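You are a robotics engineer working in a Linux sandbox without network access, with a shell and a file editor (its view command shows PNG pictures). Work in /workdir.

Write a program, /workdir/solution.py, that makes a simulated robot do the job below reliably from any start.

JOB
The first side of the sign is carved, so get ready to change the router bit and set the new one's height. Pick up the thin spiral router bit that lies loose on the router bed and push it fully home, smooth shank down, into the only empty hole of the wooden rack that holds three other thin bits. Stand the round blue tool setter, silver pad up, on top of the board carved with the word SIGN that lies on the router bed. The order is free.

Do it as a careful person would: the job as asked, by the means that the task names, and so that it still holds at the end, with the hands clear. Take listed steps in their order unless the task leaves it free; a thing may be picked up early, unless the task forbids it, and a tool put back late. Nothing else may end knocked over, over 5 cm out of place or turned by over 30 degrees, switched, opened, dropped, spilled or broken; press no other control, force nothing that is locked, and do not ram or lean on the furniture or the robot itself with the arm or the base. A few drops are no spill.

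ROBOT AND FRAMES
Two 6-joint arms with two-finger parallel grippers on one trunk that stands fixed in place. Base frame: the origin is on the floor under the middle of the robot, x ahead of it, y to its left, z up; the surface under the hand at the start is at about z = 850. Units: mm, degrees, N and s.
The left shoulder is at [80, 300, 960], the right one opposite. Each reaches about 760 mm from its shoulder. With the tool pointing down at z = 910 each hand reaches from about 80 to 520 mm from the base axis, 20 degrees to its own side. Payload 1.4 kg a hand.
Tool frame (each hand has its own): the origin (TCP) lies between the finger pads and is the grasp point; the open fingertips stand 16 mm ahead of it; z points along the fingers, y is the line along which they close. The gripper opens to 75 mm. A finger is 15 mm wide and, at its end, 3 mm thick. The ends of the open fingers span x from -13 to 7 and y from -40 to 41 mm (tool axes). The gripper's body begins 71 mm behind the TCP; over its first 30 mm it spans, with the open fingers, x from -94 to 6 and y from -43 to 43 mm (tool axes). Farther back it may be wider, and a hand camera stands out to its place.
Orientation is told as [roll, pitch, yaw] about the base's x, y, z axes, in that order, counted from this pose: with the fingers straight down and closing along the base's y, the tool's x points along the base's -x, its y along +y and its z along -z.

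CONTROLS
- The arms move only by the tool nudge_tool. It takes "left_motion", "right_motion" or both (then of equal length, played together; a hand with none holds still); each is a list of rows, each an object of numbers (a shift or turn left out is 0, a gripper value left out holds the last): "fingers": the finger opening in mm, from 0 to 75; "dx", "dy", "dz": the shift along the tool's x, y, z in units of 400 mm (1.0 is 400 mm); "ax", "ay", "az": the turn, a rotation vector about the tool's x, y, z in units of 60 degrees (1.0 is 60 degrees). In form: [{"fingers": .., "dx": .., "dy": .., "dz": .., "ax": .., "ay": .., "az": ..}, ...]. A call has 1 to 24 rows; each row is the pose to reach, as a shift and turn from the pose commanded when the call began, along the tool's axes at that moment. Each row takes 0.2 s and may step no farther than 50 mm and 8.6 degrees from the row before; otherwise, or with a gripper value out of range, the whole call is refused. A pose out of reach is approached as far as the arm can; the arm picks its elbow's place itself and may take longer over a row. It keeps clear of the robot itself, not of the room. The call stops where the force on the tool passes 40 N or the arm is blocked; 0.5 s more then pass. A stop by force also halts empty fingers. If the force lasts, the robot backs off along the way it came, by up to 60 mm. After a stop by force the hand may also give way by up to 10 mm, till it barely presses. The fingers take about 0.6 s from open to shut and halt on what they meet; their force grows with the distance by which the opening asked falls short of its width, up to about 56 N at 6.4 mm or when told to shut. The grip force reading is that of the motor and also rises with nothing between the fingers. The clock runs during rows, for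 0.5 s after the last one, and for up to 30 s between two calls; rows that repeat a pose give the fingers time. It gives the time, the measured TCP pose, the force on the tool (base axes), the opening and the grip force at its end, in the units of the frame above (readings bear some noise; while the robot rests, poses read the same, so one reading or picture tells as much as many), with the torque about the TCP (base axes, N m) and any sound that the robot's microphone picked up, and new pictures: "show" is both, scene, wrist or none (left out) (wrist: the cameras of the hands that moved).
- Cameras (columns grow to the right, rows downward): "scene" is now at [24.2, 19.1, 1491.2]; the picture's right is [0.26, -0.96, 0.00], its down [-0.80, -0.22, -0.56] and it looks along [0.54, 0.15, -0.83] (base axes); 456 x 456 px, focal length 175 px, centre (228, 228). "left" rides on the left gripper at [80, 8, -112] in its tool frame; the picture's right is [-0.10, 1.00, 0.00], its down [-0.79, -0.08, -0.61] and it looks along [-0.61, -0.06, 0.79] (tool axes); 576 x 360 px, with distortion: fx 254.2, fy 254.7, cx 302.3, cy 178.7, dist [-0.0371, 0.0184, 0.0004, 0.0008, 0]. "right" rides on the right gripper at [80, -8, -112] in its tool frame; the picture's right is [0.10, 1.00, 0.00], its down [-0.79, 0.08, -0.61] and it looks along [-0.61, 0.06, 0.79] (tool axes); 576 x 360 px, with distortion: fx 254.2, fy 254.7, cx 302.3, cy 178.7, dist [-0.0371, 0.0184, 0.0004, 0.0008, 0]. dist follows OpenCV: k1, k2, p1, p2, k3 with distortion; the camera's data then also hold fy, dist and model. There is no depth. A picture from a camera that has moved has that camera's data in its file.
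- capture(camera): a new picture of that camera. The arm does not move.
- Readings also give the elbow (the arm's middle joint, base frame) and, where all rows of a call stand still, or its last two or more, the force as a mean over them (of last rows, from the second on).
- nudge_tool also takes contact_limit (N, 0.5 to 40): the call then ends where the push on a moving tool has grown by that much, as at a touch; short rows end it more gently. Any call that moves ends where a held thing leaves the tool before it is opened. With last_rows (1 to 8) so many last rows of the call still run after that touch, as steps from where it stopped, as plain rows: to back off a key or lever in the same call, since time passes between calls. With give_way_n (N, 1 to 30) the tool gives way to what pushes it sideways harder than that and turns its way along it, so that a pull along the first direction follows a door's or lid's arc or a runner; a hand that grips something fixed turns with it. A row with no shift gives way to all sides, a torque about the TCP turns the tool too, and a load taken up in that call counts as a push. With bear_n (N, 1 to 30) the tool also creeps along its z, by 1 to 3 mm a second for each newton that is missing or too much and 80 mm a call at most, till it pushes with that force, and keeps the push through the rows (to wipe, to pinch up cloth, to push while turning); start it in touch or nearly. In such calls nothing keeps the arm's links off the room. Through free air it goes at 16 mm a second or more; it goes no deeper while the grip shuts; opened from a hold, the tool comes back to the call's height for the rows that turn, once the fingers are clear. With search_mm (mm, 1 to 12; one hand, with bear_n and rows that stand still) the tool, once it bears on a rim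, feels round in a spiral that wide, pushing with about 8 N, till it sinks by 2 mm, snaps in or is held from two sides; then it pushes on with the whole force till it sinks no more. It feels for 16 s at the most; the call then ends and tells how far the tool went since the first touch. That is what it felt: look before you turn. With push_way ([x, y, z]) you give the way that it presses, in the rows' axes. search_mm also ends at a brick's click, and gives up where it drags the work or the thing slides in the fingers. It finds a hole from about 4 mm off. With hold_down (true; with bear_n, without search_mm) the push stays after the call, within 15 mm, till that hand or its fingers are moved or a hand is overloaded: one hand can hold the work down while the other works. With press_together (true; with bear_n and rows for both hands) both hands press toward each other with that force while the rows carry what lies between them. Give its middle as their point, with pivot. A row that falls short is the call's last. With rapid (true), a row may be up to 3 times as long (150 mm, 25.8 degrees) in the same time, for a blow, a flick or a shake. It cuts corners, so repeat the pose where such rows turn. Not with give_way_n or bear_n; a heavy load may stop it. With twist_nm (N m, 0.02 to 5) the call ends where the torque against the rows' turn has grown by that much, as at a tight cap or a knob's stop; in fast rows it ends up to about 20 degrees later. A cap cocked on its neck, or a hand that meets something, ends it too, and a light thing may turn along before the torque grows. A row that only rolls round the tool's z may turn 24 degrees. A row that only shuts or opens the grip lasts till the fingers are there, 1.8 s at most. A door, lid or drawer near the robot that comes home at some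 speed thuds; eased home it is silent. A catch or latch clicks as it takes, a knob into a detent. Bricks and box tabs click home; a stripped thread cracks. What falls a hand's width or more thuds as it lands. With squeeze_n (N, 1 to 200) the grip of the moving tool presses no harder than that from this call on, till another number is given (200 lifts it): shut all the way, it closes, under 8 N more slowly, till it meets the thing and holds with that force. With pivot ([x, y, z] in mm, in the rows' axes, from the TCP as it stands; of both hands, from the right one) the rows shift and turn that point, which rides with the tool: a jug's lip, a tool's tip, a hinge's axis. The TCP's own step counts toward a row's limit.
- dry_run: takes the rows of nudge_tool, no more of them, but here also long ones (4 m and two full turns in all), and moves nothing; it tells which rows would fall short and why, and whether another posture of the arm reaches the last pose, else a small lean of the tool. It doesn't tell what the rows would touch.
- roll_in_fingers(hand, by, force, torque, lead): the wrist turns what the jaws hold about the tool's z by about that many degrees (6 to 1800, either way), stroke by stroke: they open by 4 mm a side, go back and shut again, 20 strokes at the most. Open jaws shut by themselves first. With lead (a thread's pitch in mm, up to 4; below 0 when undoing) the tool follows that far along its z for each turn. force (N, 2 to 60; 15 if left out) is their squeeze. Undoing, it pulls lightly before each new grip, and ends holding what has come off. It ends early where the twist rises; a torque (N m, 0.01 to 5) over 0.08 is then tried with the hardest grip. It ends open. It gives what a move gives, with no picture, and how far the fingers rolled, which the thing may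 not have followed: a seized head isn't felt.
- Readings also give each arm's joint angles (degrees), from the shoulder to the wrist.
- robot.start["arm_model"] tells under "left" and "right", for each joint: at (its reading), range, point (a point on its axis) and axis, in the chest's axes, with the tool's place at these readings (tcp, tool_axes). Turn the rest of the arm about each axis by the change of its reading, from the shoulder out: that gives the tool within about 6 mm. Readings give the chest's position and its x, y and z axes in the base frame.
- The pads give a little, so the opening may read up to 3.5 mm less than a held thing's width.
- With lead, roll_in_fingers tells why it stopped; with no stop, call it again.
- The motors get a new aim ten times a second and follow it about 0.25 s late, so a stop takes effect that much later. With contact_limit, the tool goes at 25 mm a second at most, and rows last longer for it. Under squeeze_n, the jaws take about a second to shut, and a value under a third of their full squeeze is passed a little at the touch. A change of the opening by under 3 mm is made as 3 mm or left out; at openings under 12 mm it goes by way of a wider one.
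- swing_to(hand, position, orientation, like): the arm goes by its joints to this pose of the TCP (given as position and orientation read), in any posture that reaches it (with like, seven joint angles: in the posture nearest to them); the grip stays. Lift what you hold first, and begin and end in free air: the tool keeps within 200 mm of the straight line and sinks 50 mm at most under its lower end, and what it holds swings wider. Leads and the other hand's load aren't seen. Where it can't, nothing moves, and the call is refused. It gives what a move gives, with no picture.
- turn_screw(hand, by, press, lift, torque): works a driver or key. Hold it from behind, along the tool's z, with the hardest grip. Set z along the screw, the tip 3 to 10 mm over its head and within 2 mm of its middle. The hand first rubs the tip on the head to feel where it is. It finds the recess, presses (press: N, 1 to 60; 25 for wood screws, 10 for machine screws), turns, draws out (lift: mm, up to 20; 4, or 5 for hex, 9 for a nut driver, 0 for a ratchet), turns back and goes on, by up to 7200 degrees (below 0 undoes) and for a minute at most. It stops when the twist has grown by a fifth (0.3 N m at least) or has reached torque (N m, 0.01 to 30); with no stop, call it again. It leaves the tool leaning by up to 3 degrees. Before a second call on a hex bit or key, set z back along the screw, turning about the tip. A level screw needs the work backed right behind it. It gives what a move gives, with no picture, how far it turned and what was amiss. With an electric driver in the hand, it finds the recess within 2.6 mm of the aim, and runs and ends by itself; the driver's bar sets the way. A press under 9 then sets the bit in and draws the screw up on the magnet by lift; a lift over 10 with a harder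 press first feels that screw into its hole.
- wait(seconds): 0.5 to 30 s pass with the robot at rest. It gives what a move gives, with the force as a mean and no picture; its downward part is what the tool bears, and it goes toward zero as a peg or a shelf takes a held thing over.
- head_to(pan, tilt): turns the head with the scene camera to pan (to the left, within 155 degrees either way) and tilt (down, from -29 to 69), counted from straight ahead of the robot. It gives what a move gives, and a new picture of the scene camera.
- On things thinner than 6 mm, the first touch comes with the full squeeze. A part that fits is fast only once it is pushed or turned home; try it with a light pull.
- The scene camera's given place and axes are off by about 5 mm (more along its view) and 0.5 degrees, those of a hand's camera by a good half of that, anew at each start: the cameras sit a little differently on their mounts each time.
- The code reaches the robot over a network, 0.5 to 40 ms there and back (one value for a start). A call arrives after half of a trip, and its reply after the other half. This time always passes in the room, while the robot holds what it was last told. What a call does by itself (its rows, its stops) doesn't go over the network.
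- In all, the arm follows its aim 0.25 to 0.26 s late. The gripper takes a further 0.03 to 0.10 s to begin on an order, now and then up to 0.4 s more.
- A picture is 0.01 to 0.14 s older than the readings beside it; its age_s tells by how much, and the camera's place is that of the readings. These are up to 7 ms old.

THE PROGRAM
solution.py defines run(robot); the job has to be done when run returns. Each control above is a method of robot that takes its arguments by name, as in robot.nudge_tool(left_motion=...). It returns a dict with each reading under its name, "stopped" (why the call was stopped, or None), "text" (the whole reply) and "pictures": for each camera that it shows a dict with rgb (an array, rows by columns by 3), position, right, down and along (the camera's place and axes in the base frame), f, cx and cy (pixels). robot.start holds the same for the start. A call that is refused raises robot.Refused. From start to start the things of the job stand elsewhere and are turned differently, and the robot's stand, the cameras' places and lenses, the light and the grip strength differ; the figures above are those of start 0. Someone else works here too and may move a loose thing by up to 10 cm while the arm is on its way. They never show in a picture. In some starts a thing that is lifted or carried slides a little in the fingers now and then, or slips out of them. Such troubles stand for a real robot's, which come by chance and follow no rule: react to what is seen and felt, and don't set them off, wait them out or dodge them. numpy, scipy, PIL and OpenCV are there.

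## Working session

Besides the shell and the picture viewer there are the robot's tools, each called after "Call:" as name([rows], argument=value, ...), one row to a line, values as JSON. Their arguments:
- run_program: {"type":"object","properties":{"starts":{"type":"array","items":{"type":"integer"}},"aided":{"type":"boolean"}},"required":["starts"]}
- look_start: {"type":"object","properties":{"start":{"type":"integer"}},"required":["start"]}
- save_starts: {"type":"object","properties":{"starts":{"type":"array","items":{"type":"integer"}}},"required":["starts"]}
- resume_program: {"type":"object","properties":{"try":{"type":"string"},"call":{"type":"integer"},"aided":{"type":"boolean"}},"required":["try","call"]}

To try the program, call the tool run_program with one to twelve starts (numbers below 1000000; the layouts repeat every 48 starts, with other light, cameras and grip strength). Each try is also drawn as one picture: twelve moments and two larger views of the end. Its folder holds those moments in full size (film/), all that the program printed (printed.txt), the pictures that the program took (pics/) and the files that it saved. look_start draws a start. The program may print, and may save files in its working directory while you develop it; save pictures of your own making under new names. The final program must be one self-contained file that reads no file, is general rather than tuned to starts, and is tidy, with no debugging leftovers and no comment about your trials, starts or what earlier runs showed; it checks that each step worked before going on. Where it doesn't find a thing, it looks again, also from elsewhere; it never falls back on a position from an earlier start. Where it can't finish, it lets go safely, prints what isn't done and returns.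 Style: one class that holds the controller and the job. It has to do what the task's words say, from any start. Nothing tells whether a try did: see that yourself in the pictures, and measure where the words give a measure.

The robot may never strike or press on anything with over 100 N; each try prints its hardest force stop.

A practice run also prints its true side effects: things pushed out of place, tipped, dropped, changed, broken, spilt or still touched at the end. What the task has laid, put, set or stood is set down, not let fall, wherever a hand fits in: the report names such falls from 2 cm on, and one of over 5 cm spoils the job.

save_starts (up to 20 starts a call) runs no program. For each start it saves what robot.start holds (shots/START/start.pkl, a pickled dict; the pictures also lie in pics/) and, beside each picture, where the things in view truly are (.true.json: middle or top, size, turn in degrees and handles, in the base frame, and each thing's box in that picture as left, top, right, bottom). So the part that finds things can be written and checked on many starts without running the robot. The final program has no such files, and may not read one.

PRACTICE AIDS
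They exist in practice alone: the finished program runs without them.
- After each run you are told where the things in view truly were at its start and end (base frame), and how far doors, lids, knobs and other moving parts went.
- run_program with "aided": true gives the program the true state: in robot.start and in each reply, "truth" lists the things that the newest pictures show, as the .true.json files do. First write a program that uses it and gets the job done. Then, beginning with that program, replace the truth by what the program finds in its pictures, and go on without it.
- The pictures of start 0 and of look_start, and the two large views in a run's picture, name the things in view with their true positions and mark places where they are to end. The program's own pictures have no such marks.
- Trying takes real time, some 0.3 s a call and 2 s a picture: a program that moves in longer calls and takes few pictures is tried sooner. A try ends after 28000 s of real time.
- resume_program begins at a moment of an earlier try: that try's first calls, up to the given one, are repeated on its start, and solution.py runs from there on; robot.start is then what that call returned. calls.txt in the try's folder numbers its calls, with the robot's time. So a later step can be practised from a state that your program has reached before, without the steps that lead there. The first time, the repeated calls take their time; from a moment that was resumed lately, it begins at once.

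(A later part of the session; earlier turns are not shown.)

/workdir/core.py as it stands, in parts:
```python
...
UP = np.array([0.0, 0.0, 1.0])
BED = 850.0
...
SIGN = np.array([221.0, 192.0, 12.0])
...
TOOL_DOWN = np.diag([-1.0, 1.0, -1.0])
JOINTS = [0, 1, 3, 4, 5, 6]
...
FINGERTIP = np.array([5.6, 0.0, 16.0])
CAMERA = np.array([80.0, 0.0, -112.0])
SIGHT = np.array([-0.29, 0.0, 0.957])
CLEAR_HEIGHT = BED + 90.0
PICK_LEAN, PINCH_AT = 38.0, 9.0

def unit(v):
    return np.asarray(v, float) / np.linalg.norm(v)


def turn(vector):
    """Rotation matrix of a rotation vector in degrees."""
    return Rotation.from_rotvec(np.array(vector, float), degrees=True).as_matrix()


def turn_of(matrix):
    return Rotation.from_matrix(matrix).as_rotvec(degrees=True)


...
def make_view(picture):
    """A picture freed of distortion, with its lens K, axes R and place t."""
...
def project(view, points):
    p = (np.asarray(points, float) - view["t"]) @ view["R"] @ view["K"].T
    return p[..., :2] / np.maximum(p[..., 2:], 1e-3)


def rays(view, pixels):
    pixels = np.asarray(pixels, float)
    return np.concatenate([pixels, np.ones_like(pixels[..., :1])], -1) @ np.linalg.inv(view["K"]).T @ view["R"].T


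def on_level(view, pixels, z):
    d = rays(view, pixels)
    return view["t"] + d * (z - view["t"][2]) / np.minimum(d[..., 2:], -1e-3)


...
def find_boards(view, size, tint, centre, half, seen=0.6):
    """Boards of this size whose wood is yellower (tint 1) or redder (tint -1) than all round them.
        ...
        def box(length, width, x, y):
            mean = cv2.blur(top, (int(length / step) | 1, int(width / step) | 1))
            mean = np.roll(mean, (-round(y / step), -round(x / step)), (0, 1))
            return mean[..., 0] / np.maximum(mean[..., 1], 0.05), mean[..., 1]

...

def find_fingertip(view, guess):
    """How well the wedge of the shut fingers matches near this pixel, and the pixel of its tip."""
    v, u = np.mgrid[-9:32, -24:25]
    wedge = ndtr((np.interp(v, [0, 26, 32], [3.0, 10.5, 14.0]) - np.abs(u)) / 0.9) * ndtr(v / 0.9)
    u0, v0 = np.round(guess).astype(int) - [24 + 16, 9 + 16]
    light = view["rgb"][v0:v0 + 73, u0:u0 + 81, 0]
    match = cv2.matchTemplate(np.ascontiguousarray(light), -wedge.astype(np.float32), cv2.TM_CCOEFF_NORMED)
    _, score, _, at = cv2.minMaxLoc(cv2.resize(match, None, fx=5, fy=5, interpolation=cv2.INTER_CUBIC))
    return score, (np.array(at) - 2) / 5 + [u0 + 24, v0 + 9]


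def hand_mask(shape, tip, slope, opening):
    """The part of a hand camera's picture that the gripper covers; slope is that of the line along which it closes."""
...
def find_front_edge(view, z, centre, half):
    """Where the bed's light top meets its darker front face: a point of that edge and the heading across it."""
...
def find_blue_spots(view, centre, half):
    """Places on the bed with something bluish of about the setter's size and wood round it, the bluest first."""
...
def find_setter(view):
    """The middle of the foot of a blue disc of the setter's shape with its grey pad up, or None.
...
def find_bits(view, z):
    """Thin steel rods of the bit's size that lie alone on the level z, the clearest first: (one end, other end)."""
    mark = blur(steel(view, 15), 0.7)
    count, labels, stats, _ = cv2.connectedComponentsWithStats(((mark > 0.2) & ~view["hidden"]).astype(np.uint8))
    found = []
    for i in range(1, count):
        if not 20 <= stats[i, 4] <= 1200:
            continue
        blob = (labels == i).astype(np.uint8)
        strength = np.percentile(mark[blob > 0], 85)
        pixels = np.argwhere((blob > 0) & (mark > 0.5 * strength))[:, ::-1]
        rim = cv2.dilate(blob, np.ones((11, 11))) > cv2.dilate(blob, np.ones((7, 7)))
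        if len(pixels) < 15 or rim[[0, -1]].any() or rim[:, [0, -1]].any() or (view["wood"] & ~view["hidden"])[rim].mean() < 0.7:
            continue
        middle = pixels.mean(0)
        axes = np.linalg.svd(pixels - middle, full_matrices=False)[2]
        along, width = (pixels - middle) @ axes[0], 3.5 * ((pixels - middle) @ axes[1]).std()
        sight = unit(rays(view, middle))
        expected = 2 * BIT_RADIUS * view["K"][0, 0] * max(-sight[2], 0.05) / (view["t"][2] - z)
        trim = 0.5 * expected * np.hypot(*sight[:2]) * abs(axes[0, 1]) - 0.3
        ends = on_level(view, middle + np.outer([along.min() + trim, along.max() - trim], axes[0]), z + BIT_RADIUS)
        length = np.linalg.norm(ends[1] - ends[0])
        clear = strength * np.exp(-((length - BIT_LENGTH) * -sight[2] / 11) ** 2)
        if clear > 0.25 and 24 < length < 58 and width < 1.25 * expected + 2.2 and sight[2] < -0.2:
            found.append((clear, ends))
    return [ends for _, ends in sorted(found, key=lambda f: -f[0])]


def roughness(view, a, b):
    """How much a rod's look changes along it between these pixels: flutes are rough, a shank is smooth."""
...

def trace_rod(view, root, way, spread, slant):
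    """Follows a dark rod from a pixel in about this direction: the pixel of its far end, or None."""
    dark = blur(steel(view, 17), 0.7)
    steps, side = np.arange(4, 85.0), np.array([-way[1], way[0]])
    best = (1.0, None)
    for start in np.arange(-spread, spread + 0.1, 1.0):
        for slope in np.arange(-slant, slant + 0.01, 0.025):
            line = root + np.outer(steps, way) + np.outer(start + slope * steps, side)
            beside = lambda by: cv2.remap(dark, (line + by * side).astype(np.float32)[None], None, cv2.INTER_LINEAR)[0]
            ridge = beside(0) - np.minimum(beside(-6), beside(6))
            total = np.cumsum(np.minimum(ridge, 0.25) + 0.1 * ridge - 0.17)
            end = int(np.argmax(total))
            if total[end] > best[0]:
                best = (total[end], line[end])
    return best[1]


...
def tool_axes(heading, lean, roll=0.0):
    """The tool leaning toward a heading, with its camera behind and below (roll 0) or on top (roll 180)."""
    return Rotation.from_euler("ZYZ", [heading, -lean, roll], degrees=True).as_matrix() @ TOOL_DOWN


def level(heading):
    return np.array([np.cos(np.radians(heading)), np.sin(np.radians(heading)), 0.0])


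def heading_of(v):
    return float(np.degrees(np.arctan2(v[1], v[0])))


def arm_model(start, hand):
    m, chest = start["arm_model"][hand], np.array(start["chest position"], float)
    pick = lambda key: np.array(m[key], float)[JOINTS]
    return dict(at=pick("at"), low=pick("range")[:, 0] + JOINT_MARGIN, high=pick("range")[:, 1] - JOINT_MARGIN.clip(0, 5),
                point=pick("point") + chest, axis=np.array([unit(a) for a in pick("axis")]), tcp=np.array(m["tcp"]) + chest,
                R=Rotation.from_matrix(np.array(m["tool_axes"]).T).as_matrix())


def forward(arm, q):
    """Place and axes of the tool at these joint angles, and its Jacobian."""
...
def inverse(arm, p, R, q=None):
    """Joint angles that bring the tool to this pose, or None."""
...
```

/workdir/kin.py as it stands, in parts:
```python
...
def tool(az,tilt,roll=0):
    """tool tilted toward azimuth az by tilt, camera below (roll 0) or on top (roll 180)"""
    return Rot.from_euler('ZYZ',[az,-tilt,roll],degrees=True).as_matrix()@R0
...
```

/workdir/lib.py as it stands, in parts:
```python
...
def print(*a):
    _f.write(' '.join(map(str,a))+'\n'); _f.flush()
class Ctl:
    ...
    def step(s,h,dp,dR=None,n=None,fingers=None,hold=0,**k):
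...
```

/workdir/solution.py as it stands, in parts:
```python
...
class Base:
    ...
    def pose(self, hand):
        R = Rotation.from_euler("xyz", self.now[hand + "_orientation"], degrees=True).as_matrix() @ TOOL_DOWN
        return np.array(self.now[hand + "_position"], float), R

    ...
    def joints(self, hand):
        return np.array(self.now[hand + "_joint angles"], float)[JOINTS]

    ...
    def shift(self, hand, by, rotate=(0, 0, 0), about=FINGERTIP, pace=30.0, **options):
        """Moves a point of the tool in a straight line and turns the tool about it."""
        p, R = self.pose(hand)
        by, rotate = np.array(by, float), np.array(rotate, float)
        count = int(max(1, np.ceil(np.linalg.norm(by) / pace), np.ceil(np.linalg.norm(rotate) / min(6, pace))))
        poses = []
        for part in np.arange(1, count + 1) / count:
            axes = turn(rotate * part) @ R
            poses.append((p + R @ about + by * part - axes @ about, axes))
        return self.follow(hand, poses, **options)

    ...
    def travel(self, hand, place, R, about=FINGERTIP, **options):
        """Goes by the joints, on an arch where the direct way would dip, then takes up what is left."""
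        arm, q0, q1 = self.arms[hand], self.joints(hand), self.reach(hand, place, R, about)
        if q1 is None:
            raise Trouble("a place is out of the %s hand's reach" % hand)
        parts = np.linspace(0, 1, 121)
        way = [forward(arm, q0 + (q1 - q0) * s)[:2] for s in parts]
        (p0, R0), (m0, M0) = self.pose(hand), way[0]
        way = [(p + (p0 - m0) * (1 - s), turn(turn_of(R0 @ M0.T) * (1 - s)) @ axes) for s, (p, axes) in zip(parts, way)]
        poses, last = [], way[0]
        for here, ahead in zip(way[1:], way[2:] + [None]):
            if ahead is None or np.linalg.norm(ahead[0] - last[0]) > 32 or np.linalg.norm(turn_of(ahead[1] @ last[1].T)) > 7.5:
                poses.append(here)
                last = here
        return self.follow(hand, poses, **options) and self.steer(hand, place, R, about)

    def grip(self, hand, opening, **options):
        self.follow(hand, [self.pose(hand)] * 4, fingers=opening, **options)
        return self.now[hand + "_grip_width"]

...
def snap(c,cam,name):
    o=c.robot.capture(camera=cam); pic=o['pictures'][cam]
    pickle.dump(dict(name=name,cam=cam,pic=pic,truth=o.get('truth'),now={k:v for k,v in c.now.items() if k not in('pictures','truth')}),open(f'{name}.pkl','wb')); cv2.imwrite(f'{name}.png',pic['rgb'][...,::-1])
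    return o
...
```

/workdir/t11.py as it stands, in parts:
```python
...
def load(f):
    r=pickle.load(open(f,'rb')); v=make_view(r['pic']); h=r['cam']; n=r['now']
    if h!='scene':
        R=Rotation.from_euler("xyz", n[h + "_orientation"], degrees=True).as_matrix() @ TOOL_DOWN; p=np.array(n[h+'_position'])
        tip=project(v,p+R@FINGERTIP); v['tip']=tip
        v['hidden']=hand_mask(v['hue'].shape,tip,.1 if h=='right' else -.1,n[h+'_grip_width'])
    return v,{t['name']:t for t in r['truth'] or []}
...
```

View /workdir/v/a.png

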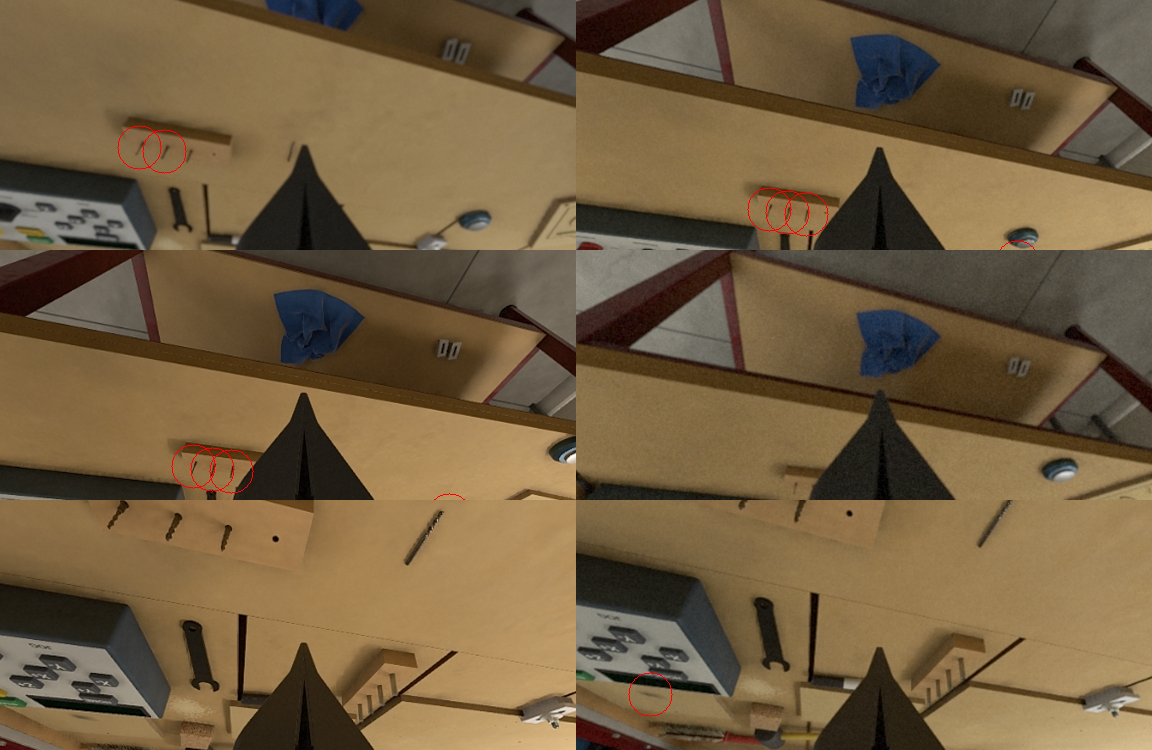

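```bash
cd /workdir && python3 - <<'E'
s=open('src/b_vision.py').read()
old=s[s.index('        if len(pixels) < 15 or rim[[0, -1]]'):s.index('        middle = pixels.mean(0)')]
new='''        bed = rim & view["wood"] & ~view["hidden"]
        if len(pixels) < 15 or blob[[1, -2]].any() or blob[:, [1, -2]].any() or bed.sum() < 0.7 * rim.sum():
            continue
        if abs(view["hue"][bed].mean() - np.median(view["hue"][view["wood"]])) > 0.032:
            continue
'''
s=s.replace(old,new).replace('and sight[2] < -0.2:','and expected > 1.8 and sight[2] < -0.2:')
s=s.replace('''def trace_rod(''','''def flutes_first(view, a, b, near=(0.07, 0.47), far=(0.53, 0.93)):
    """Above zero if the flutes of a bit that runs from pixel a to pixel b are at a, below zero if they are at b."""
    rough = [roughness(view, a + (b - a) * part[0], a + (b - a) * part[1]) for part in (near, far)]
    return float(np.log(rough[0] / rough[1]))


def trace_rod(''')
open('src/b_vision.py','w').write(s)
s=open('src/a_vision.py').read()
s=s.replace('''CAMERA = np.array([80.0, 0.0, -112.0])
SIGHT = np.array([-0.29, 0.0, 0.957])
CLEAR_HEIGHT = BED + 90.0
''','''CLEAR_HEIGHT = BED + 85.0
PARKING = {"left": ([170.0, 470.0, 1000.0], 60.0), "right": ([190.0, -460.0, 1000.0], -55.0)}
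''')
open('src/a_vision.py','w').write(s)
E
cat > src/d_job.py <<'E'


class Job:
    """The controller and the job. A step that doesn't work out raises RuntimeError, and the job is taken up anew."""

    def __init__(self, robot):
        self.robot, self.now = robot, robot.start
        self.arms = {hand: arm_model(robot.start, hand) for hand in PARKING}
        self.camera_shift, self.holding = {}, dict.fromkeys(PARKING)
        self.edge = self.edge_top = self.sign = self.rack = self.bit_place = self.setter_place = None

    # Moving

    def pose(self, hand):
        R = Rotation.from_euler("xyz", self.now[hand + "_orientation"], degrees=True).as_matrix() @ TOOL_DOWN
        return np.array(self.now[hand + "_position"], float), R

    def point(self, hand, about=FINGERTIP):
        p, R = self.pose(hand)
        return p + R @ about

    def width(self, hand):
        return self.now[hand + "_grip_width"]

    def holds(self, hand):
        """Whether the opening is that of the thing which the hand has taken."""
        low, high = {"setter": (40.0, 60.0), "bit": (0.6, 4.5), None: (1.0, 0.0)}[self.holding[hand]]
        return low < self.width(hand) < high

    def follow(self, hand, poses, fingers=None, **options):
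        """Takes the tool through poses that lie a row apart."""
        p0, R0 = self.pose(hand)
        for first in range(0, len(poses), 24):
            rows = []
            for p, R in poses[first:first + 24]:
                values = np.r_[R0.T @ (p - p0) / 400, turn_of(R0.T @ R) / 60]
                rows.append(dict(zip(("dx", "dy", "dz", "ax", "ay", "az"), map(float, values))))
                if fingers is not None:
                    rows[-1]["fingers"] = float(fingers)
            self.now = self.robot.nudge_tool(**{hand + "_motion": rows}, **options)
            if self.now["stopped"]:
                raise RuntimeError("the %s arm stopped: %s" % (hand, self.now["stopped"]))
            if self.holding[hand] and not self.holds(hand):
                raise RuntimeError("the %s is not in the fingers" % self.holding[hand])
            p0, R0 = p, R

    def shift(self, hand, by, rotate=(0, 0, 0), about=FINGERTIP, pace=20.0):
        """Moves a point of the tool in a straight line and turns the tool about it."""
        p, R = self.pose(hand)
        by, rotate = np.array(by, float), np.array(rotate, float)
        count = int(max(1, np.ceil(np.linalg.norm(by) / pace), np.ceil(np.linalg.norm(rotate) / min(6, pace))))
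        poses = []
        for part in np.arange(1, count + 1) / count:
            axes = turn(rotate * part) @ R
            poses.append((p + R @ about + by * part - axes @ about, axes))
        self.follow(hand, poses)

    def steer(self, hand, place, R, about=FINGERTIP, pace=20.0):
        self.shift(hand, place - self.point(hand, about), turn_of(R @ self.pose(hand)[1].T), about, pace)

    def reach(self, hand, place, R):
        """Joint angles that bring the fingertip to this place, or None."""
        return inverse(self.arms[hand], place - R @ FINGERTIP, R)

    def above(self, hand, place, R, height):
        """The place at this height from which the fingertip comes down: straight over it, else back along the tool."""
        rise = max(0.0, height - place[2])
        return place + UP * rise if self.reach(hand, place + UP * rise, R) is not None else place + R[:, 2] * rise / R[2, 2]

    def rise(self, hand, height=CLEAR_HEIGHT):
        here, R = self.point(hand), self.pose(hand)[1]
        if here[2] < height - 12:
            self.shift(hand, self.above(hand, here, R, height + 6) - here)

    def travel(self, hand, place, R, height=CLEAR_HEIGHT):
        """Rises to this height, goes by the joints without dipping under it, and comes down to the place."""
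        self.rise(hand, height)
        arm, goal = self.arms[hand], self.reach(hand, self.above(hand, place, R, height), R)
        if goal is None:
            raise RuntimeError("a place is out of the %s hand's reach" % hand)
        joints = np.array(self.now[hand + "_joint angles"], float)[JOINTS]
        (p0, R0), (model_p, model_R) = self.pose(hand), forward(arm, joints)[:2]
        floor, way = min(height, self.point(hand)[2]), []
        for part in np.linspace(0, 1, 121):
            p, axes = forward(arm, joints + (goal - joints) * part)[:2]
            p, axes = p + (p0 - model_p) * (1 - part), turn(turn_of(R0 @ model_R.T) * (1 - part)) @ axes
            way.append((p + UP * max(0.0, floor - (p + axes @ FINGERTIP)[2]), axes))
        poses, last = [], way[0]
        for here, ahead in zip(way[1:], way[2:] + [None]):
            if ahead is None or np.linalg.norm(ahead[0] - last[0]) > 30 or np.linalg.norm(turn_of(ahead[1] @ last[1].T)) > 7.5:
                poses.append(here)
                last = here
        self.follow(hand, poses)
        self.steer(hand, place, R)

    def press(self, hand, way, limit, line=None, about=FINGERTIP, step=3.0, lag=9.0):
        """Moves along a line in small steps until the soft arm falls behind by lag, as it does at a touch."""
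        line = self.point(hand, about) if line is None else line
        start, window, trail = self.point(hand, about), round(lag / step), []
        while len(trail) <= window + 5 / step or trail[-1] - trail[-1 - window] > 0.25 * lag:
            off = line - self.point(hand, about)
            self.shift(hand, way * step + np.clip(0.5 * (off - way * (off @ way)), -step, step), pace=step)
            trail.append((self.point(hand, about) - start) @ way)
            if trail[-1] > limit:
                raise RuntimeError("the %s hand met nothing where it felt for it" % hand)
        return self.point(hand, about)

    def grip(self, hand, opening, thing=None, **options):
        """Sets the fingers; with a thing named, they have to hold it from now on."""
        self.holding[hand] = thing
        self.follow(hand, [self.pose(hand)] * 5, fingers=opening, **options)

    def facing(self, hand, place):
        return heading_of(place - self.arms[hand]["point"][1])

    def least_lean(self, hand, place, heading, low=0):
        """The smallest lean of the tool with which the fingertip gets to this place."""
        for lean in range(low, 48, 2):
            if self.reach(hand, place, tool_axes(heading, lean)) is not None:
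                return lean
        raise RuntimeError("a place is out of the %s hand's reach" % hand)

    def park(self, hand):
        place, heading = PARKING[hand]
        if np.linalg.norm(self.point(hand) - place) > 40:
            self.travel(hand, np.array(place), tool_axes(heading, 0))

    # Looking

    def look(self, hand):
        """A view from the hand, its camera placed so that the fingertip shows where the readings put it."""
        view = make_view(self.robot.capture(camera=hand)["pictures"][hand])
        fingertip, R = self.point(hand), self.pose(hand)[1]
        if hand not in self.camera_shift and self.width(hand) < 0.6:
            score, pixel = find_fingertip(view, project(view, fingertip))
            if score > 0.9:
                seen = view["t"] + unit(rays(view, pixel)) * np.linalg.norm(fingertip - view["t"])
                self.camera_shift[hand] = R.T @ (fingertip - seen)
        view["t"] = view["t"] + R @ self.camera_shift.get(hand, np.zeros(3))
        view["fingertip"] = project(view, fingertip)
        view["hidden"] = hand_mask(view["hue"].shape, view["fingertip"], 0.1 if hand == "right" else -0.1, self.width(hand))
        keep(self, hand, view)
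        return view

    def look_at(self, hand, place, gap, aside=0.0, height=CLEAR_HEIGHT):
        """A view with the fingers pointing at the place from this far, as steeply as the arm can."""
        heading = self.facing(hand, place) + aside
        for lean in range(0, 60, 3):
            R = tool_axes(heading, lean)
            if self.reach(hand, place - gap * R[:, 2], R) is not None:
                self.travel(hand, place - gap * R[:, 2], R, height)
                return self.look(hand)
        raise RuntimeError("a place is out of the %s hand's sight" % hand)

    def on_bed(self, place, margin=0.0):
        return (place - self.edge[0]) @ level(self.edge[1]) > margin

    def overview(self, attempt=0):
        """With both hands out of the way: a view of the whole bed from the head, in which its front edge shows."""
        for hand in PARKING:
            self.park(hand)
        for pan in np.roll([10, 30, -15], -attempt):
            self.now = self.robot.head_to(pan=float(pan), tilt=52.0)
            view = make_view(self.now["pictures"]["scene"])
            keep(self, "scene", view)
            self.edge = find_front_edge(view, BED, np.array([400.0, -100.0]), 220) or self.edge
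            if self.edge:
                return view
        raise RuntimeError("the bed's front edge is not to be seen")

    def boards(self, view, size, tint):
        """The boards of this kind in a view of the whole bed."""
        return [board for board in find_boards(view, size, tint, np.array([520.0, 80.0]), 600) if self.on_bed(board[1])]

    # The tool setter

    def see_setter(self, place, gap, aside=0.0):
        foot = find_setter(self.look_at("left", place, gap, aside, BED + 60))
        log("setter seen", foot, "from", place)
        return foot if foot is not None and self.on_bed(foot, -20) else None

    def see_sign(self, view, near):
        boards = find_boards(view, SIGN, 1, near, 130, seen=0.4)
        log("sign seen", boards[:2], "from", near)
        return boards[0] if boards and boards[0][0] > 0.015 else None

    def take_setter(self, foot, lean):
        """Comes down round the setter until the fingers touch, centres them by sight and grips it by its rim."""
        for _ in range(4):
            heading = self.facing("left", foot)
            R = tool_axes(heading, lean)
            aim = foot - level(heading) * np.interp(lean, [0, 12, 40], [6.0, 3.0, 1.0])
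            self.travel("left", aim + 38 * UP, R, aim[2] + 38)
            seen = find_setter(self.look("left"))
            log("over setter", seen, "from", foot)
            if seen is None:
                break
            if np.linalg.norm((seen - foot)[:2]) > 12:
                foot = seen
                continue
            aim, foot = aim + seen - foot, seen
            self.steer("left", aim + 30 * UP, R)
            touch = self.press("left", -UP, 60, aim)
            seen = find_setter(self.look("left"))
            log("at setter", seen, "touch", touch)
            rep(self, "touch", "left")
            if seen is None:
                break
            off = (seen - touch - (foot - aim)) @ turn(UP * heading)
            foot = np.r_[seen[:2], touch[2]]
            if abs(off[0]) < 5 and abs(off[1]) < 8 and off[2] > -9:
                self.setter_place = foot
                self.grip("left", 0, "setter", squeeze_n=200)
                return
        raise RuntimeError("the fingers didn't get round the setter")

    def set_setter_down(self, place, lean):
        R = tool_axes(self.facing("left", place), lean)
        self.travel("left", place + 30 * UP, R, self.setter_place[2] + 55)
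        self.steer("left", place + 22 * UP, R)
        self.press("left", -UP, 70, place)
        rep(self, "set down", "left")
        self.shift("left", 5 * UP)
        self.grip("left", 75)
        self.shift("left", 50 * UP, pace=10)

    def setter_stands_on_sign(self):
        view = self.look_at("left", self.sign[1], 140)
        sign, foot = self.see_sign(view, self.sign[1]), find_setter(view)
        if sign is None or foot is None:
            return False
        off = (on_level(view, project(view, foot), sign[1][2]) - sign[1]) @ turn(UP * sign[2])
        log("setter off the middle", off)
        return bool(np.all(np.abs(off[:2]) < SIGN[:2] / 5))

    def stand_setter(self, attempt):
        view = self.overview(attempt)
        signs = self.boards(view, SIGN, 1)
        spots = [spot for spot in find_blue_spots(view, np.array([520.0, 180.0]), 420) if self.on_bed(spot)]
        log("signs", signs[:2], "spots", spots[:3])
        if not signs:
            raise RuntimeError("the sign is not to be seen")
        self.sign = signs[0]
        self.grip("left", 75)
        foot = next((f for f in (self.see_setter(spot, 130, 15.0 * attempt % 45 - 15.0 * (attempt > 0)) for spot in spots[:3]) if f is not None), None)
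        if foot is None:
            raise RuntimeError("the setter is not to be seen")
        lean = max(self.least_lean("left", np.r_[place[:2], BED + 50], self.facing("left", place)) for place in (foot, self.sign[1]))
        self.setter_lean = lean
        log("lean", lean)
        self.take_setter(foot, lean)
        rep(self, "gripped", "left")
        view = self.look_at("left", self.sign[1], 110, height=self.setter_place[2] + 55)
        cv2.circle(view["hidden"].view(np.uint8), np.round(view["fingertip"]).astype(int).tolist(), 56, 1, -1)
        self.sign = self.see_sign(view, self.sign[1]) or self.sign
        self.set_setter_down(self.sign[1], lean)
        if not self.setter_stands_on_sign():
            raise RuntimeError("the setter is not seen standing in the middle of the sign")

    # The whole job

    def let_go(self, hand):
        """Sets down what the hand still holds and lifts the hand clear."""
        if not self.holds(hand):
            self.holding[hand] = None
        elif self.holding[hand] == "setter":
            self.set_setter_down(self.setter_place, self.setter_lean)
        else:
            self.lay_bit()
        self.rise(hand)

    def persist(self, step, hand, attempts):
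        """Tries a step until it works; gives what went wrong last if it never does."""
        trouble = None
        for attempt in range(attempts):
            try:
                self.let_go(hand)
                step(attempt)
                return None
            except (RuntimeError, self.robot.Refused) as error:
                trouble = str(error)
                log("TROUBLE", trouble)
                rep(self, "trouble", hand)
        return trouble

    def run(self):
        trouble = self.persist(self.stand_setter, "left", 5)
        if trouble:
            print("Not done: the tool setter does not stand on the sign (%s)." % trouble)
        for hand in PARKING:
            self.persist(lambda attempt: self.park(hand), hand, 3)


def run(robot):
    Job(robot).run()
E
cat > src/z_dev.py <<'E'


import pickle, builtins
_f=open('log.txt','w'); _n=[0]
np.set_printoptions(precision=1,suppress=True,linewidth=220,legacy='1.25')
def _r(a):
    if isinstance(a,float): return round(float(a),3)
    if isinstance(a,(list,tuple)): return [_r(x) for x in a]
    if isinstance(a,np.ndarray): return np.round(a,2 if np.abs(a).max(initial=0)<30 else 1).tolist()
    return a
def log(*a):
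    _f.write(' '.join(str(_r(x)) for x in a)+'\n'); _f.flush()
_T={}
def _truth(o):
    for t in o.get('truth') or []: _T[t['name']]=t
def rep(c,tag,h='right'):
    o=c.now; _truth(o); s=''
    for n in (('spiral router bit','bit rack') if h=='right' else ('tool setter','carved sign')):
        t=_T.get(n)
        if t: s+=f" {n.split()[-1]}({','.join(str(int(x)) for x in t['centre'])} yaw{t['yaw']:.0f} tilt{t['tilt']} foot{t['foot_top_z'][0]:.0f})"
    log(f" [{o['time']:.0f}s]",tag,'ft',c.point(h),o[h+'_orientation'],'w',o[h+'_grip_width'],s)
def keep(c,cam,view):
    _n[0]+=1; _truth(c.now)
    v={k:(x.astype(np.uint8) if k=='rgb' else x) for k,x in view.items() if k not in('hue','wood','hidden')}
    pickle.dump(dict(view=v,cam=cam,truth=dict(_T),now={k:x for k,x in c.now.items() if k not in('pictures','truth','arm_model')}),open(f'v{_n[0]:03}.pkl','wb'))
    log(f'  <v{_n[0]:03} {cam}>')
E
cat > mk.sh <<'E'
#!/bin/bash
cat src/a_vision.py src/b_vision.py src/c_arm.py > core.py
if [ "$1" = final ]; then cat core.py src/d_job.py | grep -vE '^\s*(log|rep|keep)\(' > solution.py
else cat core.py src/d_job.py src/z_dev.py $1 > solution.py; fi
python3 -c "import ast;ast.parse(open('solution.py').read())"
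E
./mk.sh; python3 - <<'E'
from core import *
import pickle
d=pickle.load(open('shots/3/start.pkl','rb'))
for h in PARKING:
    a=arm_model(d,h); p,hd=PARKING[h]; R=tool_axes(hd,0); print(inverse(a,np.array(p)-R@FINGERTIP,R), a['point'][1], a['low'],a['high'])
E
```

```text
[-57.65789883  -3.92827276 100.19995876  83.71887287  89.99615756
   2.34088358] [ 80.  300.1 960.1] [-143.  -83.   21.  -84.    7. -113.] [168. 113. 170.  84. 173. 113.]
[-51.70674743  -3.15894545  99.47992095  83.67911064  89.9960368
   3.29496528] [  80.  -300.1  960.1] [-143.  -83.   21.  -84.    7. -113.] [168. 113. 170.  84. 173. 113.]
```

Call:
run_program(starts=[0,3,22], aided=true)

```text
start 0: the program ran to its end; ended at 153 s after 129 calls; force stops 0; side effects: none; picture: runs/020_start0/film.png
truly, at the start (base frame, mm): front bit rack hole top [530.0, -228.0, 854.0], turned 180.0 degrees; tool setter middle [623.0, 185.0, 858.0], turned 68.0 degrees; carved sign middle [537.0, 498.0, 856.0], turned -120.0 degrees; ball-nose router bit middle [530.0, -284.0, 873.0], turned 180.0 degrees; bit rack middle [530.0, -270.0, 860.0], turned 180.0 degrees; engraving router bit middle [530.0, -256.0, 873.0], turned 180.0 degrees; down jog key middle [666.0, -458.0, 903.0], slid to -0.0 (shut 0.0, open 3.0); hold-down clamp middle [711.0, 221.0, 860.0], turned 91.0 degrees; collet spanner middle [723.0, -298.0, 852.0], turned 0.0 degrees; locating pin middle [660.0, -75.0, 876.0], turned -90.0 degrees; program dial middle [685.0, -515.0, 909.0], turned to 180.0 degrees (shut 0.0, open 180.0); locating pin middle [690.0, -75.0, 876.0], turned -90.0 degrees; pin block middle [705.0, -75.0, 860.0], turned -90.0 degrees; locating pin middle [720.0, -75.0, 876.0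], turned -90.0 degrees; marker pen middle [794.0, -178.0, 859.0], turned -84.0 degrees; locating pin middle [750.0, -75.0, 876.0], turned -90.0 degrees
truly, at the end (base frame, mm): front bit rack hole top [530.0, -228.0, 854.0], turned 180.0 degrees; tool setter middle [527.0, 484.0, 870.0], turned 109.0 degrees; carved sign middle [536.0, 498.0, 856.0], turned -120.0 degrees; tool setter pad middle [527.0, 484.0, 880.0], slid to -0.0 (shut 0.0, open 3.0); fine router bit middle [530.0, -312.0, 873.0], turned 180.0 degrees; ball-nose router bit middle [530.0, -284.0, 873.0], turned 180.0 degrees; bit rack middle [530.0, -270.0, 860.0], turned 180.0 degrees
truly, parts that move: down jog key slides from 0 (shut) to 3 (open) mm: -0 at the start, -0 to -0 on the way, -0 at the end; program dial turns from 0 (shut) to 180 (open) degrees: 180 at the start, 180 to 180 on the way, 180 at the end; tool setter pad slides from 0 (shut) to 3 (open) mm: -0 at the start, -0 to -0 on the way, -0 at the end
Not done: the tool setter does not stand on the sign (the fingers didn't get round the setter).

start 3: the program ran to its end; ended at 218 s after 194 calls; force stops 0; side effects: none; picture: runs/020_start3/film.png
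truly, at the start (base frame, mm): spiral router bit middle [419.0, -180.0, 852.0], turned 90.0 degrees; front bit rack hole top [430.0, -278.0, 854.0], turned 180.0 degrees; tool setter middle [409.0, 127.0, 858.0], turned 33.0 degrees; carved sign middle [485.0, 397.0, 856.0], turned 77.0 degrees; engraving router bit middle [430.0, -306.0, 873.0], turned 180.0 degrees; bit rack middle [430.0, -320.0, 860.0], turned 180.0 degrees; ball-nose router bit middle [430.0, -334.0, 873.0], turned 180.0 degrees; tool setter pad middle [409.0, 127.0, 868.0], slid to -0.0 (shut 0.0, open 3.0); forward jog key middle [570.0, -453.0, 903.0], slid to -0.0 (shut 0.0, open 3.0); collet spanner middle [623.0, -348.0, 852.0], turned 0.0 degrees; locating pin middle [560.0, -125.0, 876.0], turned -90.0 degrees; hold-down clamp middle [611.0, 171.0, 860.0], turned 91.0 degrees; locating pin middle [590.0, -125.0, 876.0], turned -90.0 degrees; down jog key middle [566.0, -508.0, 903.0], slid to -0.0 (shut 0.0, open 3.0); right jog key middle [595.0, -480.0, 903.0], slid to -0.0 (shut 0.0, open 3.0); back jog key middle [620.0, -453.0, 903.0], slid to -0.0 (shut 0.0, open 3.0)
truly, at the end (base frame, mm): front bit rack hole top [430.0, -278.0, 854.0], turned 180.0 degrees; tool setter middle [366.0, 139.0, 858.0], turned 39.0 degrees; carved sign middle [485.0, 397.0, 856.0], turned 77.0 degrees; fine router bit middle [430.0, -362.0, 873.0], turned 180.0 degrees; ball-nose router bit middle [430.0, -334.0, 873.0], turned 180.0 degrees; bit rack middle [430.0, -320.0, 860.0], turned 180.0 degrees; engraving router bit middle [430.0, -306.0, 873.0], turned 180.0 degrees; down jog key middle [566.0, -508.0, 903.0], slid to -0.0 (shut 0.0, open 3.0); tool setter pad middle [366.0, 139.0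, 868.0], slid to -0.0 (shut 0.0, open 3.0); forward jog key middle [570.0, -453.0, 903.0], slid to -0.0 (shut 0.0, open 3.0); right jog key middle [595.0, -480.0, 903.0], slid to -0.0 (shut 0.0, open 3.0); left jog key middle [595.0, -426.0, 903.0], slid to -0.0 (shut 0.0, open 3.0); back jog key middle [620.0, -453.0, 903.0], slid to -0.0 (shut 0.0, open 3.0)
truly, parts that move: tool setter pad slides from 0 (shut) to 3 (open) mm: -0 at the start, -0 to -0 on the way, -0 at the end; forward jog key slides from 0 (shut) to 3 (open) mm: -0 at the start, -0 to -0 on the way, -0 at the end; down jog key slides from 0 (shut) to 3 (open) mm: -0 at the start, -0 to -0 on the way, -0 at the end; right jog key slides from 0 (shut) to 3 (open) mm: -0 at the start, -0 to -0 on the way, -0 at the end; back jog key slides from 0 (shut) to 3 (open) mm: -0 at the start, -0 to -0 on the way, -0 at the end; program dial turns from 0 (shut) to 180 (open) degrees: 180 at the start, 180 to 180 on the way, 180 at the end; up jog key slides from 0 (shut) to 3 (open) mm: -0 at the start, -0 to -0 on the way, -0 at the end; power switch turns from 0 (shut) to 90 (open) degrees: 0 at the start, 0 to 0 on the way, 0 at the end
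Not done: the tool setter does not stand on the sign (a place is out of the left hand's reach).

start 22: the program ran to its end; ended at 114 s after 103 calls; force stops 0; side effects: none; picture: runs/020_start22/film.png
truly, at the start (base frame, mm): spiral router bit middle [419.0, -230.0, 852.0], turned 90.0 degrees; front bit rack hole top [430.0, -328.0, 854.0], turned 180.0 degrees; tool setter middle [297.0, 151.0, 858.0], turned 78.0 degrees; carved sign middle [453.0, 326.0, 856.0], turned -101.0 degrees; bit rack middle [430.0, -370.0, 860.0], turned 180.0 degrees; ball-nose router bit middle [430.0, -384.0, 873.0], turned 180.0 degrees; fine router bit middle [430.0, -412.0, 873.0], turned 180.0 degrees; tool setter pad middle [297.0, 151.0, 868.0], slid to -0.0 (shut 0.0, open 3.0); pin block middle [605.0, -175.0, 860.0], turned -90.0 degrees; collet spanner middle [623.0, -398.0, 852.0], turned 0.0 degrees; left jog key middle [595.0, -476.0, 903.0], slid to -0.0 (shut 0.0, open 3.0); forward jog key middle [570.0, -503.0, 903.0], slid to -0.0 (shut 0.0, open 3.0); wing nut middle [609.0, 121.0, 876.0], turned -90.0 degrees; hold-down clamp middle [611.0, 121.0, 860.0], turned 91.0 degrees; clamp bolt middle [609.0, 121.0, 863.0], turned -90.0 degrees; back jog key middle [620.0, -503.0, 903.0], slid to -0.0 (shut 0.0, open 3.0)
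truly, at the end (base frame, mm): front bit rack hole top [430.0, -328.0, 854.0], turned 180.0 degrees; tool setter middle [470.0, 313.0, 869.0], turned 127.0 degrees; carved sign middle [453.0, 326.0, 856.0], turned -101.0 degrees; fine router bit middle [430.0, -412.0, 873.0], turned 180.0 degrees; ball-nose router bit middle [430.0, -384.0, 873.0], turned 180.0 degrees; engraving router bit middle [430.0, -356.0, 873.0], turned 180.0 degrees; bit rack middle [430.0, -370.0, 860.0], turned 180.0 degrees; tool setter pad middle [471.0, 313.0, 878.0], slid to -0.0 (shut 0.0, open 3.0); forward jog key middle [570.0, -503.0, 903.0], slid to -0.0 (shut 0.0, open 3.0); left jog key middle [595.0, -476.0, 903.0], slid to -0.0 (shut 0.0, open 3.0); program dial middle [585.0, -615.0, 909.0], turned to 180.0 degrees (shut 0.0, open 180.0); back jog key middle [620.0, -503.0, 903.0], slid to -0.0 (shut 0.0, open 3.0)
truly, parts that move: tool setter pad slides from 0 (shut) to 3 (open) mm: -0 at the start, -0 to -0 on the way, -0 at the end; left jog key slides from 0 (shut) to 3 (open) mm: -0 at the start, -0 to -0 on the way, -0 at the end; forward jog key slides from 0 (shut) to 3 (open) mm: -0 at the start, -0 to -0 on the way, -0 at the end; back jog key slides from 0 (shut) to 3 (open) mm: -0 at the start, -0 to -0 on the way, -0 at the end; right jog key slides from 0 (shut) to 3 (open) mm: -0 at the start, -0 to -0 on the way, -0 at the end; down jog key slides from 0 (shut) to 3 (open) mm: -0 at the start, -0 to -0 on the way, -0 at the end; home key slides from 0 (shut) to 3 (open) mm: -0 at the start, -0 to -0 on the way, -0 at the end; up jog key slides from 0 (shut) to 3 (open) mm: -0 at the start, -0 to -0 on the way, -0 at the end
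```

```bash
cd /workdir && cat > sv.py <<'E'
"""sv.py run cols scale x0,y0,x1,y1|- n n n : show kept views"""
import sys,pickle,cv2,numpy as np
d=sys.argv[1]; cols=int(sys.argv[2]); s=float(sys.argv[3]); box=sys.argv[4]; ims=[]
for n in sys.argv[5:]:
    dd=d
    if ':' in n: dd,n=n.split(':')
    im=pickle.load(open(f'runs/{dd}/v{int(n):03}.pkl','rb'))['view']['rgb'][...,::-1]
    if box!='-': x0,y0,x1,y1=map(int,box.split(',')); im=im[y0:y1,x0:x1]
    ims.append(cv2.resize(im,None,fx=s,fy=s,interpolation=cv2.INTER_CUBIC if s>1 else cv2.INTER_AREA))
H=max(i.shape[0] for i in ims)+2;W=max(i.shape[1] for i in ims)+2
M=np.zeros(((len(ims)+cols-1)//cols*H,cols*W,3),np.uint8)
for k,i in enumerate(ims): M[k//cols*H:k//cols*H+i.shape[0],k%cols*W:k%cols*W+i.shape[1]]=i
cv2.imwrite('v/a.png',(255*(M/255.)**.75).astype(np.uint8))
E
cat > tv.py <<'E'
from core import *
import pickle,glob
np.set_printoptions(precision=1,suppress=True,linewidth=200)
def load(d,n):
    r=pickle.load(open(f'runs/{d}/v{n:03}.pkl' if n is not None else d,'rb')); w=r['view']; K=w['K']
    v=make_view(dict(rgb=w['rgb'],f=K[0,0],fy=K[1,1],cx=K[0,2],cy=K[1,2],right=w['R'][:,0],down=w['R'][:,1],along=w['R'][:,2],position=w['t']))
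    h=r['cam']; v['cam']=h; v['now']=r['now']; v['T']=r['truth']
    if h!='scene':
        v['fingertip']=w['fingertip']; v['hidden']=hand_mask(v['hue'].shape,w['fingertip'],.1 if h=='right' else -.1,r['now'][h+'_grip_width'])
        v['Rt']=Rotation.from_euler("xyz", r['now'][h + "_orientation"], degrees=True).as_matrix() @ TOOL_DOWN; v['ft']=np.array(r['now'][h+'_position'])+v['Rt']@FINGERTIP
    return v
E
cut -c1-210 runs/020_start0/log.txt | grep -v '^  <'; echo; cut -c1-210 runs/020_start3/log.txt | head -22;  echo; cut -c1-210 runs/020_start22/log.txt | head -24; python3 sv.py 020_start3 3 .7 - 1 2 3 4 020_start22:3 020_start22:4
```

```text
signs [[0.04, [546.2, 506.9, 862.0], 60.0], [0.033, [935.9, -151.6, 862.0], 90.0]] spots [[716.0, 224.0, 850.0], [620.0, 188.0, 850.0]]
setter seen None from [716.0, 224.0, 850.0]
setter seen [644.4, 174.2, 828.4] from [620.0, 188.0, 850.0]
lean 34
over setter [633.1, 180.3, 847.1] from [644.4, 174.2, 828.4]
over setter [637.5, 181.9, 845.9] from [633.1, 180.3, 847.1]
at setter None touch [636.4, 181.9, 851.2]
 [40s] touch ft [636.4, 181.9, 851.2] [-0.2, -35.6, -12.2] w 74.8  setter(623,185,858 yaw68 tilt0 foot850) sign(537,498,856 yaw-120 tilt0 foot850)
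TROUBLE the fingers didn't get round the setter
 [40s] trouble ft [636.4, 181.9, 851.2] [-0.2, -35.6, -12.2] w 74.8  setter(623,185,858 yaw68 tilt0 foot850) sign(537,498,856 yaw-120 tilt0 foot850)
signs [[0.039, [546.2, 506.9, 862.0], 60.0], [0.038, [932.1, -157.7, 862.0], 85.0]] spots [[716.0, 224.0, 850.0], [620.0, 188.0, 850.0]]
setter seen None from [716.0, 224.0, 850.0]
setter seen [644.8, 173.4, 828.7] from [620.0, 188.0, 850.0]
lean 34
over setter None from [644.8, 173.4, 828.7]
TROUBLE the fingers didn't get round the setter
 [61s] trouble ft [643.7, 173.7, 864.5] [0.0, -33.9, -12.6] w 75.0  setter(623,185,858 yaw68 tilt0 foot850) sign(537,498,856 yaw-120 tilt0 foot850)
signs [[0.042, [550.0, 513.5, 862.0], 60.0], [0.032, [940.5, -150.7, 862.0], 85.0]] spots [[624.0, 188.0, 850.0], [720.0, 224.0, 850.0]]
setter seen [645.7, 179.3, 828.8] from [624.0, 188.0, 850.0]
lean 34
over setter [634.1, 183.4, 847.0] from [645.7, 179.3, 828.8]
over setter [638.6, 179.9, 843.9] from [634.1, 183.4, 847.0]
at setter [634.7, 179.9, 847.6] touch [638.3, 180.2, 851.2]
 [97s] touch ft [638.3, 180.2, 851.2] [0.1, -36.4, -12.2] w 74.8  setter(623,185,858 yaw68 tilt0 foot850) sign(537,498,856 yaw-120 tilt0 foot850)
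 [99s] gripped ft [641.5, 189.4, 852.1] [1.0, -37.1, -11.4] w 49.3  setter(623,194,858 yaw72 tilt0 foot850) sign(537,498,856 yaw-120 tilt0 foot850)
sign seen [[0.059, [548.9, 496.8, 862.0], 60.0]] from [550.0, 513.5, 862.0]
TROUBLE the left arm stopped: stopped in row 2 (left hand): the held thing left the tool; the commanded pose is now the measured one
 [117s] trouble ft [556.1, 500.0, 869.2] [0.0, -36.8, 22.7] w 0.0  setter(528,484,870 yaw109 tilt0 foot862) sign(536,498,856 yaw-120 tilt0 foot850)
signs [[0.038, [546.2, 506.9, 862.0], 60.0], [0.035, [935.9, -151.6, 862.0], 90.0]] spots [[540.0, 496.0, 850.0], [716.0, 224.0, 850.0]]
setter seen [539.2, 483.0, 846.4] from [540.0, 496.0, 850.0]
lean 20
over setter None from [539.2, 483.0, 846.4]
TROUBLE the fingers didn't get round the setter
 [133s] trouble ft [537.8, 481.1, 880.4] [-0.1, -19.8, 21.3] w 74.8  setter(527,484,870 yaw109 tilt0 foot862) sign(536,498,856 yaw-120 tilt0 foot850)
signs [[0.037, [546.2, 506.9, 862.0], 60.0], [0.037, [928.3, -151.6, 862.0], 90.0]] spots [[536.0, 496.0, 850.0], [716.0, 224.0, 850.0]]
setter seen [539.0, 485.6, 847.7] from [536.0, 496.0, 850.0]
lean 20
over setter None from [539.0, 485.6, 847.7]
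TROUBLE the fingers didn't get round the setter
 [147s] trouble ft [535.0, 483.6, 879.5] [0.1, -19.4, 21.7] w 74.8  setter(527,484,870 yaw109 tilt0 foot862) sign(536,498,856 yaw-120 tilt0 foot850)

  <v001 scene>
signs [[0.058, [491.1, 412.5, 862.0], 75.0], [0.028, [836.1, -190.0, 862.0], 90.0]] spots [[408.0, 136.0, 850.0], [616.0, 184.0, 850.0]]
  <v002 left>
setter seen [428.1, 100.2, 837.9] from [408.0, 136.0, 850.0]
lean 4
  <v003 left>
over setter [357.1, 46.4, 840.4] from [428.1, 100.2, 837.9]
  <v004 left>
over setter [348.4, 45.6, 846.5] from [357.1, 46.4, 840.4]
  <v005 left>
at setter [347.8, 45.7, 847.6] touch [345.1, 48.4, 852.9]
 [34s] touch ft [345.1, 48.4, 852.9] [0.0, -5.2, -42.7] w 74.9  setter(348,73,858 yaw30 tilt0 foot850) sign(485,397,856 yaw77 tilt0 foot850)
 [35s] gripped ft [344.4, 47.7, 852.9] [-0.2, -5.4, -42.6] w 52.6  setter(345,70,858 yaw30 tilt0 foot850) sign(485,397,856 yaw77 tilt0 foot850)
  <v006 left>
sign seen [[0.046, [513.5, 408.8, 862.0], 80.0]] from [491.1, 412.5, 862.0]
TROUBLE a place is out of the left hand's reach
 [41s] trouble ft [469.5, 406.3, 971.0] [-0.2, -12.4, 15.6] w 52.6  setter(461,399,974 yaw88 tilt7 foot962) sign(485,397,856 yaw77 tilt0 foot850)
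 [58s] set down ft [348.6, 44.8, 853.8] [0.4, -5.9, -43.9] w 52.6  setter(349,67,858 yaw28 tilt1 foot850) sign(485,397,856 yaw77 tilt0 foot850)
  <v007 scene>
signs [[0.057, [491.1, 412.5, 862.0], 75.0], [0.034, [836.1, -190.0, 862.0], 90.0]] spots [[344.0, 80.0, 850.0], [612.0, 188.0, 850.0]]
  <v008 left>
setter seen [361.3, 33.1, 838.6] from [344.0, 80.0, 850.0]

  <v001 scene>
signs [[0.048, [455.1, 324.2, 862.0], 80.0], [0.027, [820.7, -251.5, 862.0], 90.0]] spots [[292.0, 148.0, 850.0], [848.0, 600.0, 850.0], [608.0, 120.0, 850.0]]
  <v002 left>
setter seen [301.3, 119.9, 833.8] from [292.0, 148.0, 850.0]
lean 0
  <v003 left>
over setter None from [301.3, 119.9, 833.8]
TROUBLE the fingers didn't get round the setter
 [18s] trouble ft [296.1, 124.3, 869.6] [0.0, 0.3, -39.3] w 75.0  setter(316,59,858 yaw77 tilt0 foot850) sign(453,326,856 yaw-101 tilt0 foot850)
  <v004 scene>
signs [[0.045, [459.8, 325.4, 862.0], 75.0], [0.027, [820.7, -251.5, 862.0], 90.0]] spots [[312.0, 60.0, 850.0], [844.0, 600.0, 850.0], [612.0, 120.0, 850.0]]
  <v005 left>
setter seen [316.2, 21.5, 837.0] from [312.0, 60.0, 850.0]
lean 0
  <v006 left>
over setter [306.8, 34.6, 841.4] from [316.2, 21.5, 837.0]
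  <v007 left>
over setter [309.7, 34.4, 842.6] from [306.8, 34.6, 841.4]
  <v008 left>
at setter None touch [306.2, 38.9, 851.0]
 [48s] touch ft [306.2, 38.9, 851.0] [0.0, -1.7, -49.5] w 74.8  setter(316,59,858 yaw77 tilt0 foot850) sign(453,326,856 yaw-101 tilt0 foot850)
TROUBLE the fingers didn't get round the setter
 [48s] trouble ft [306.2, 38.9, 851.0] [0.0, -1.7, -49.5] w 74.8  setter(316,59,858 yaw77 tilt0 foot850) sign(453,326,856 yaw-101 tilt0 foot850)
  <v009 scene>
```

View /workdir/v/a.png

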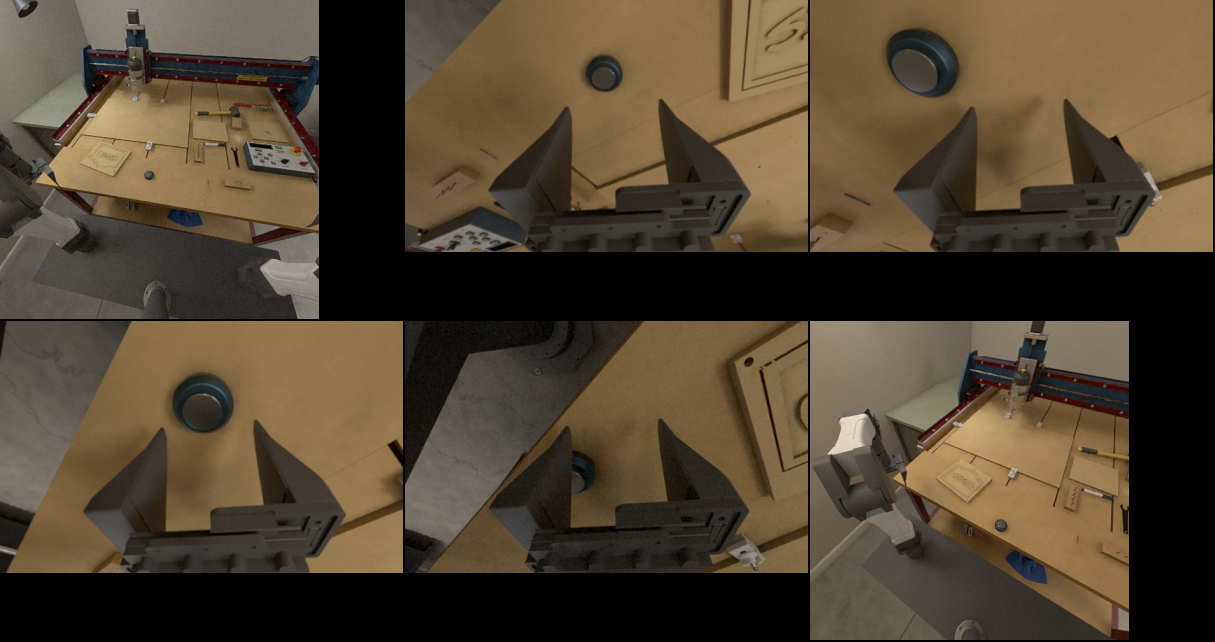

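```bash
cd /workdir && grep -B1 -h "setter None" runs/020_start0/log.txt | grep '<' | tr -d '\n'; python3 sv.py 020_start0 4 1.6 205,50,400,230 6 10 16 21 020_start22:7 020_start22:8 020_start3:5 020_start0:17
```

```text
  <v006 left>  <v010 left>  <v019 left>  <v022 left>
```

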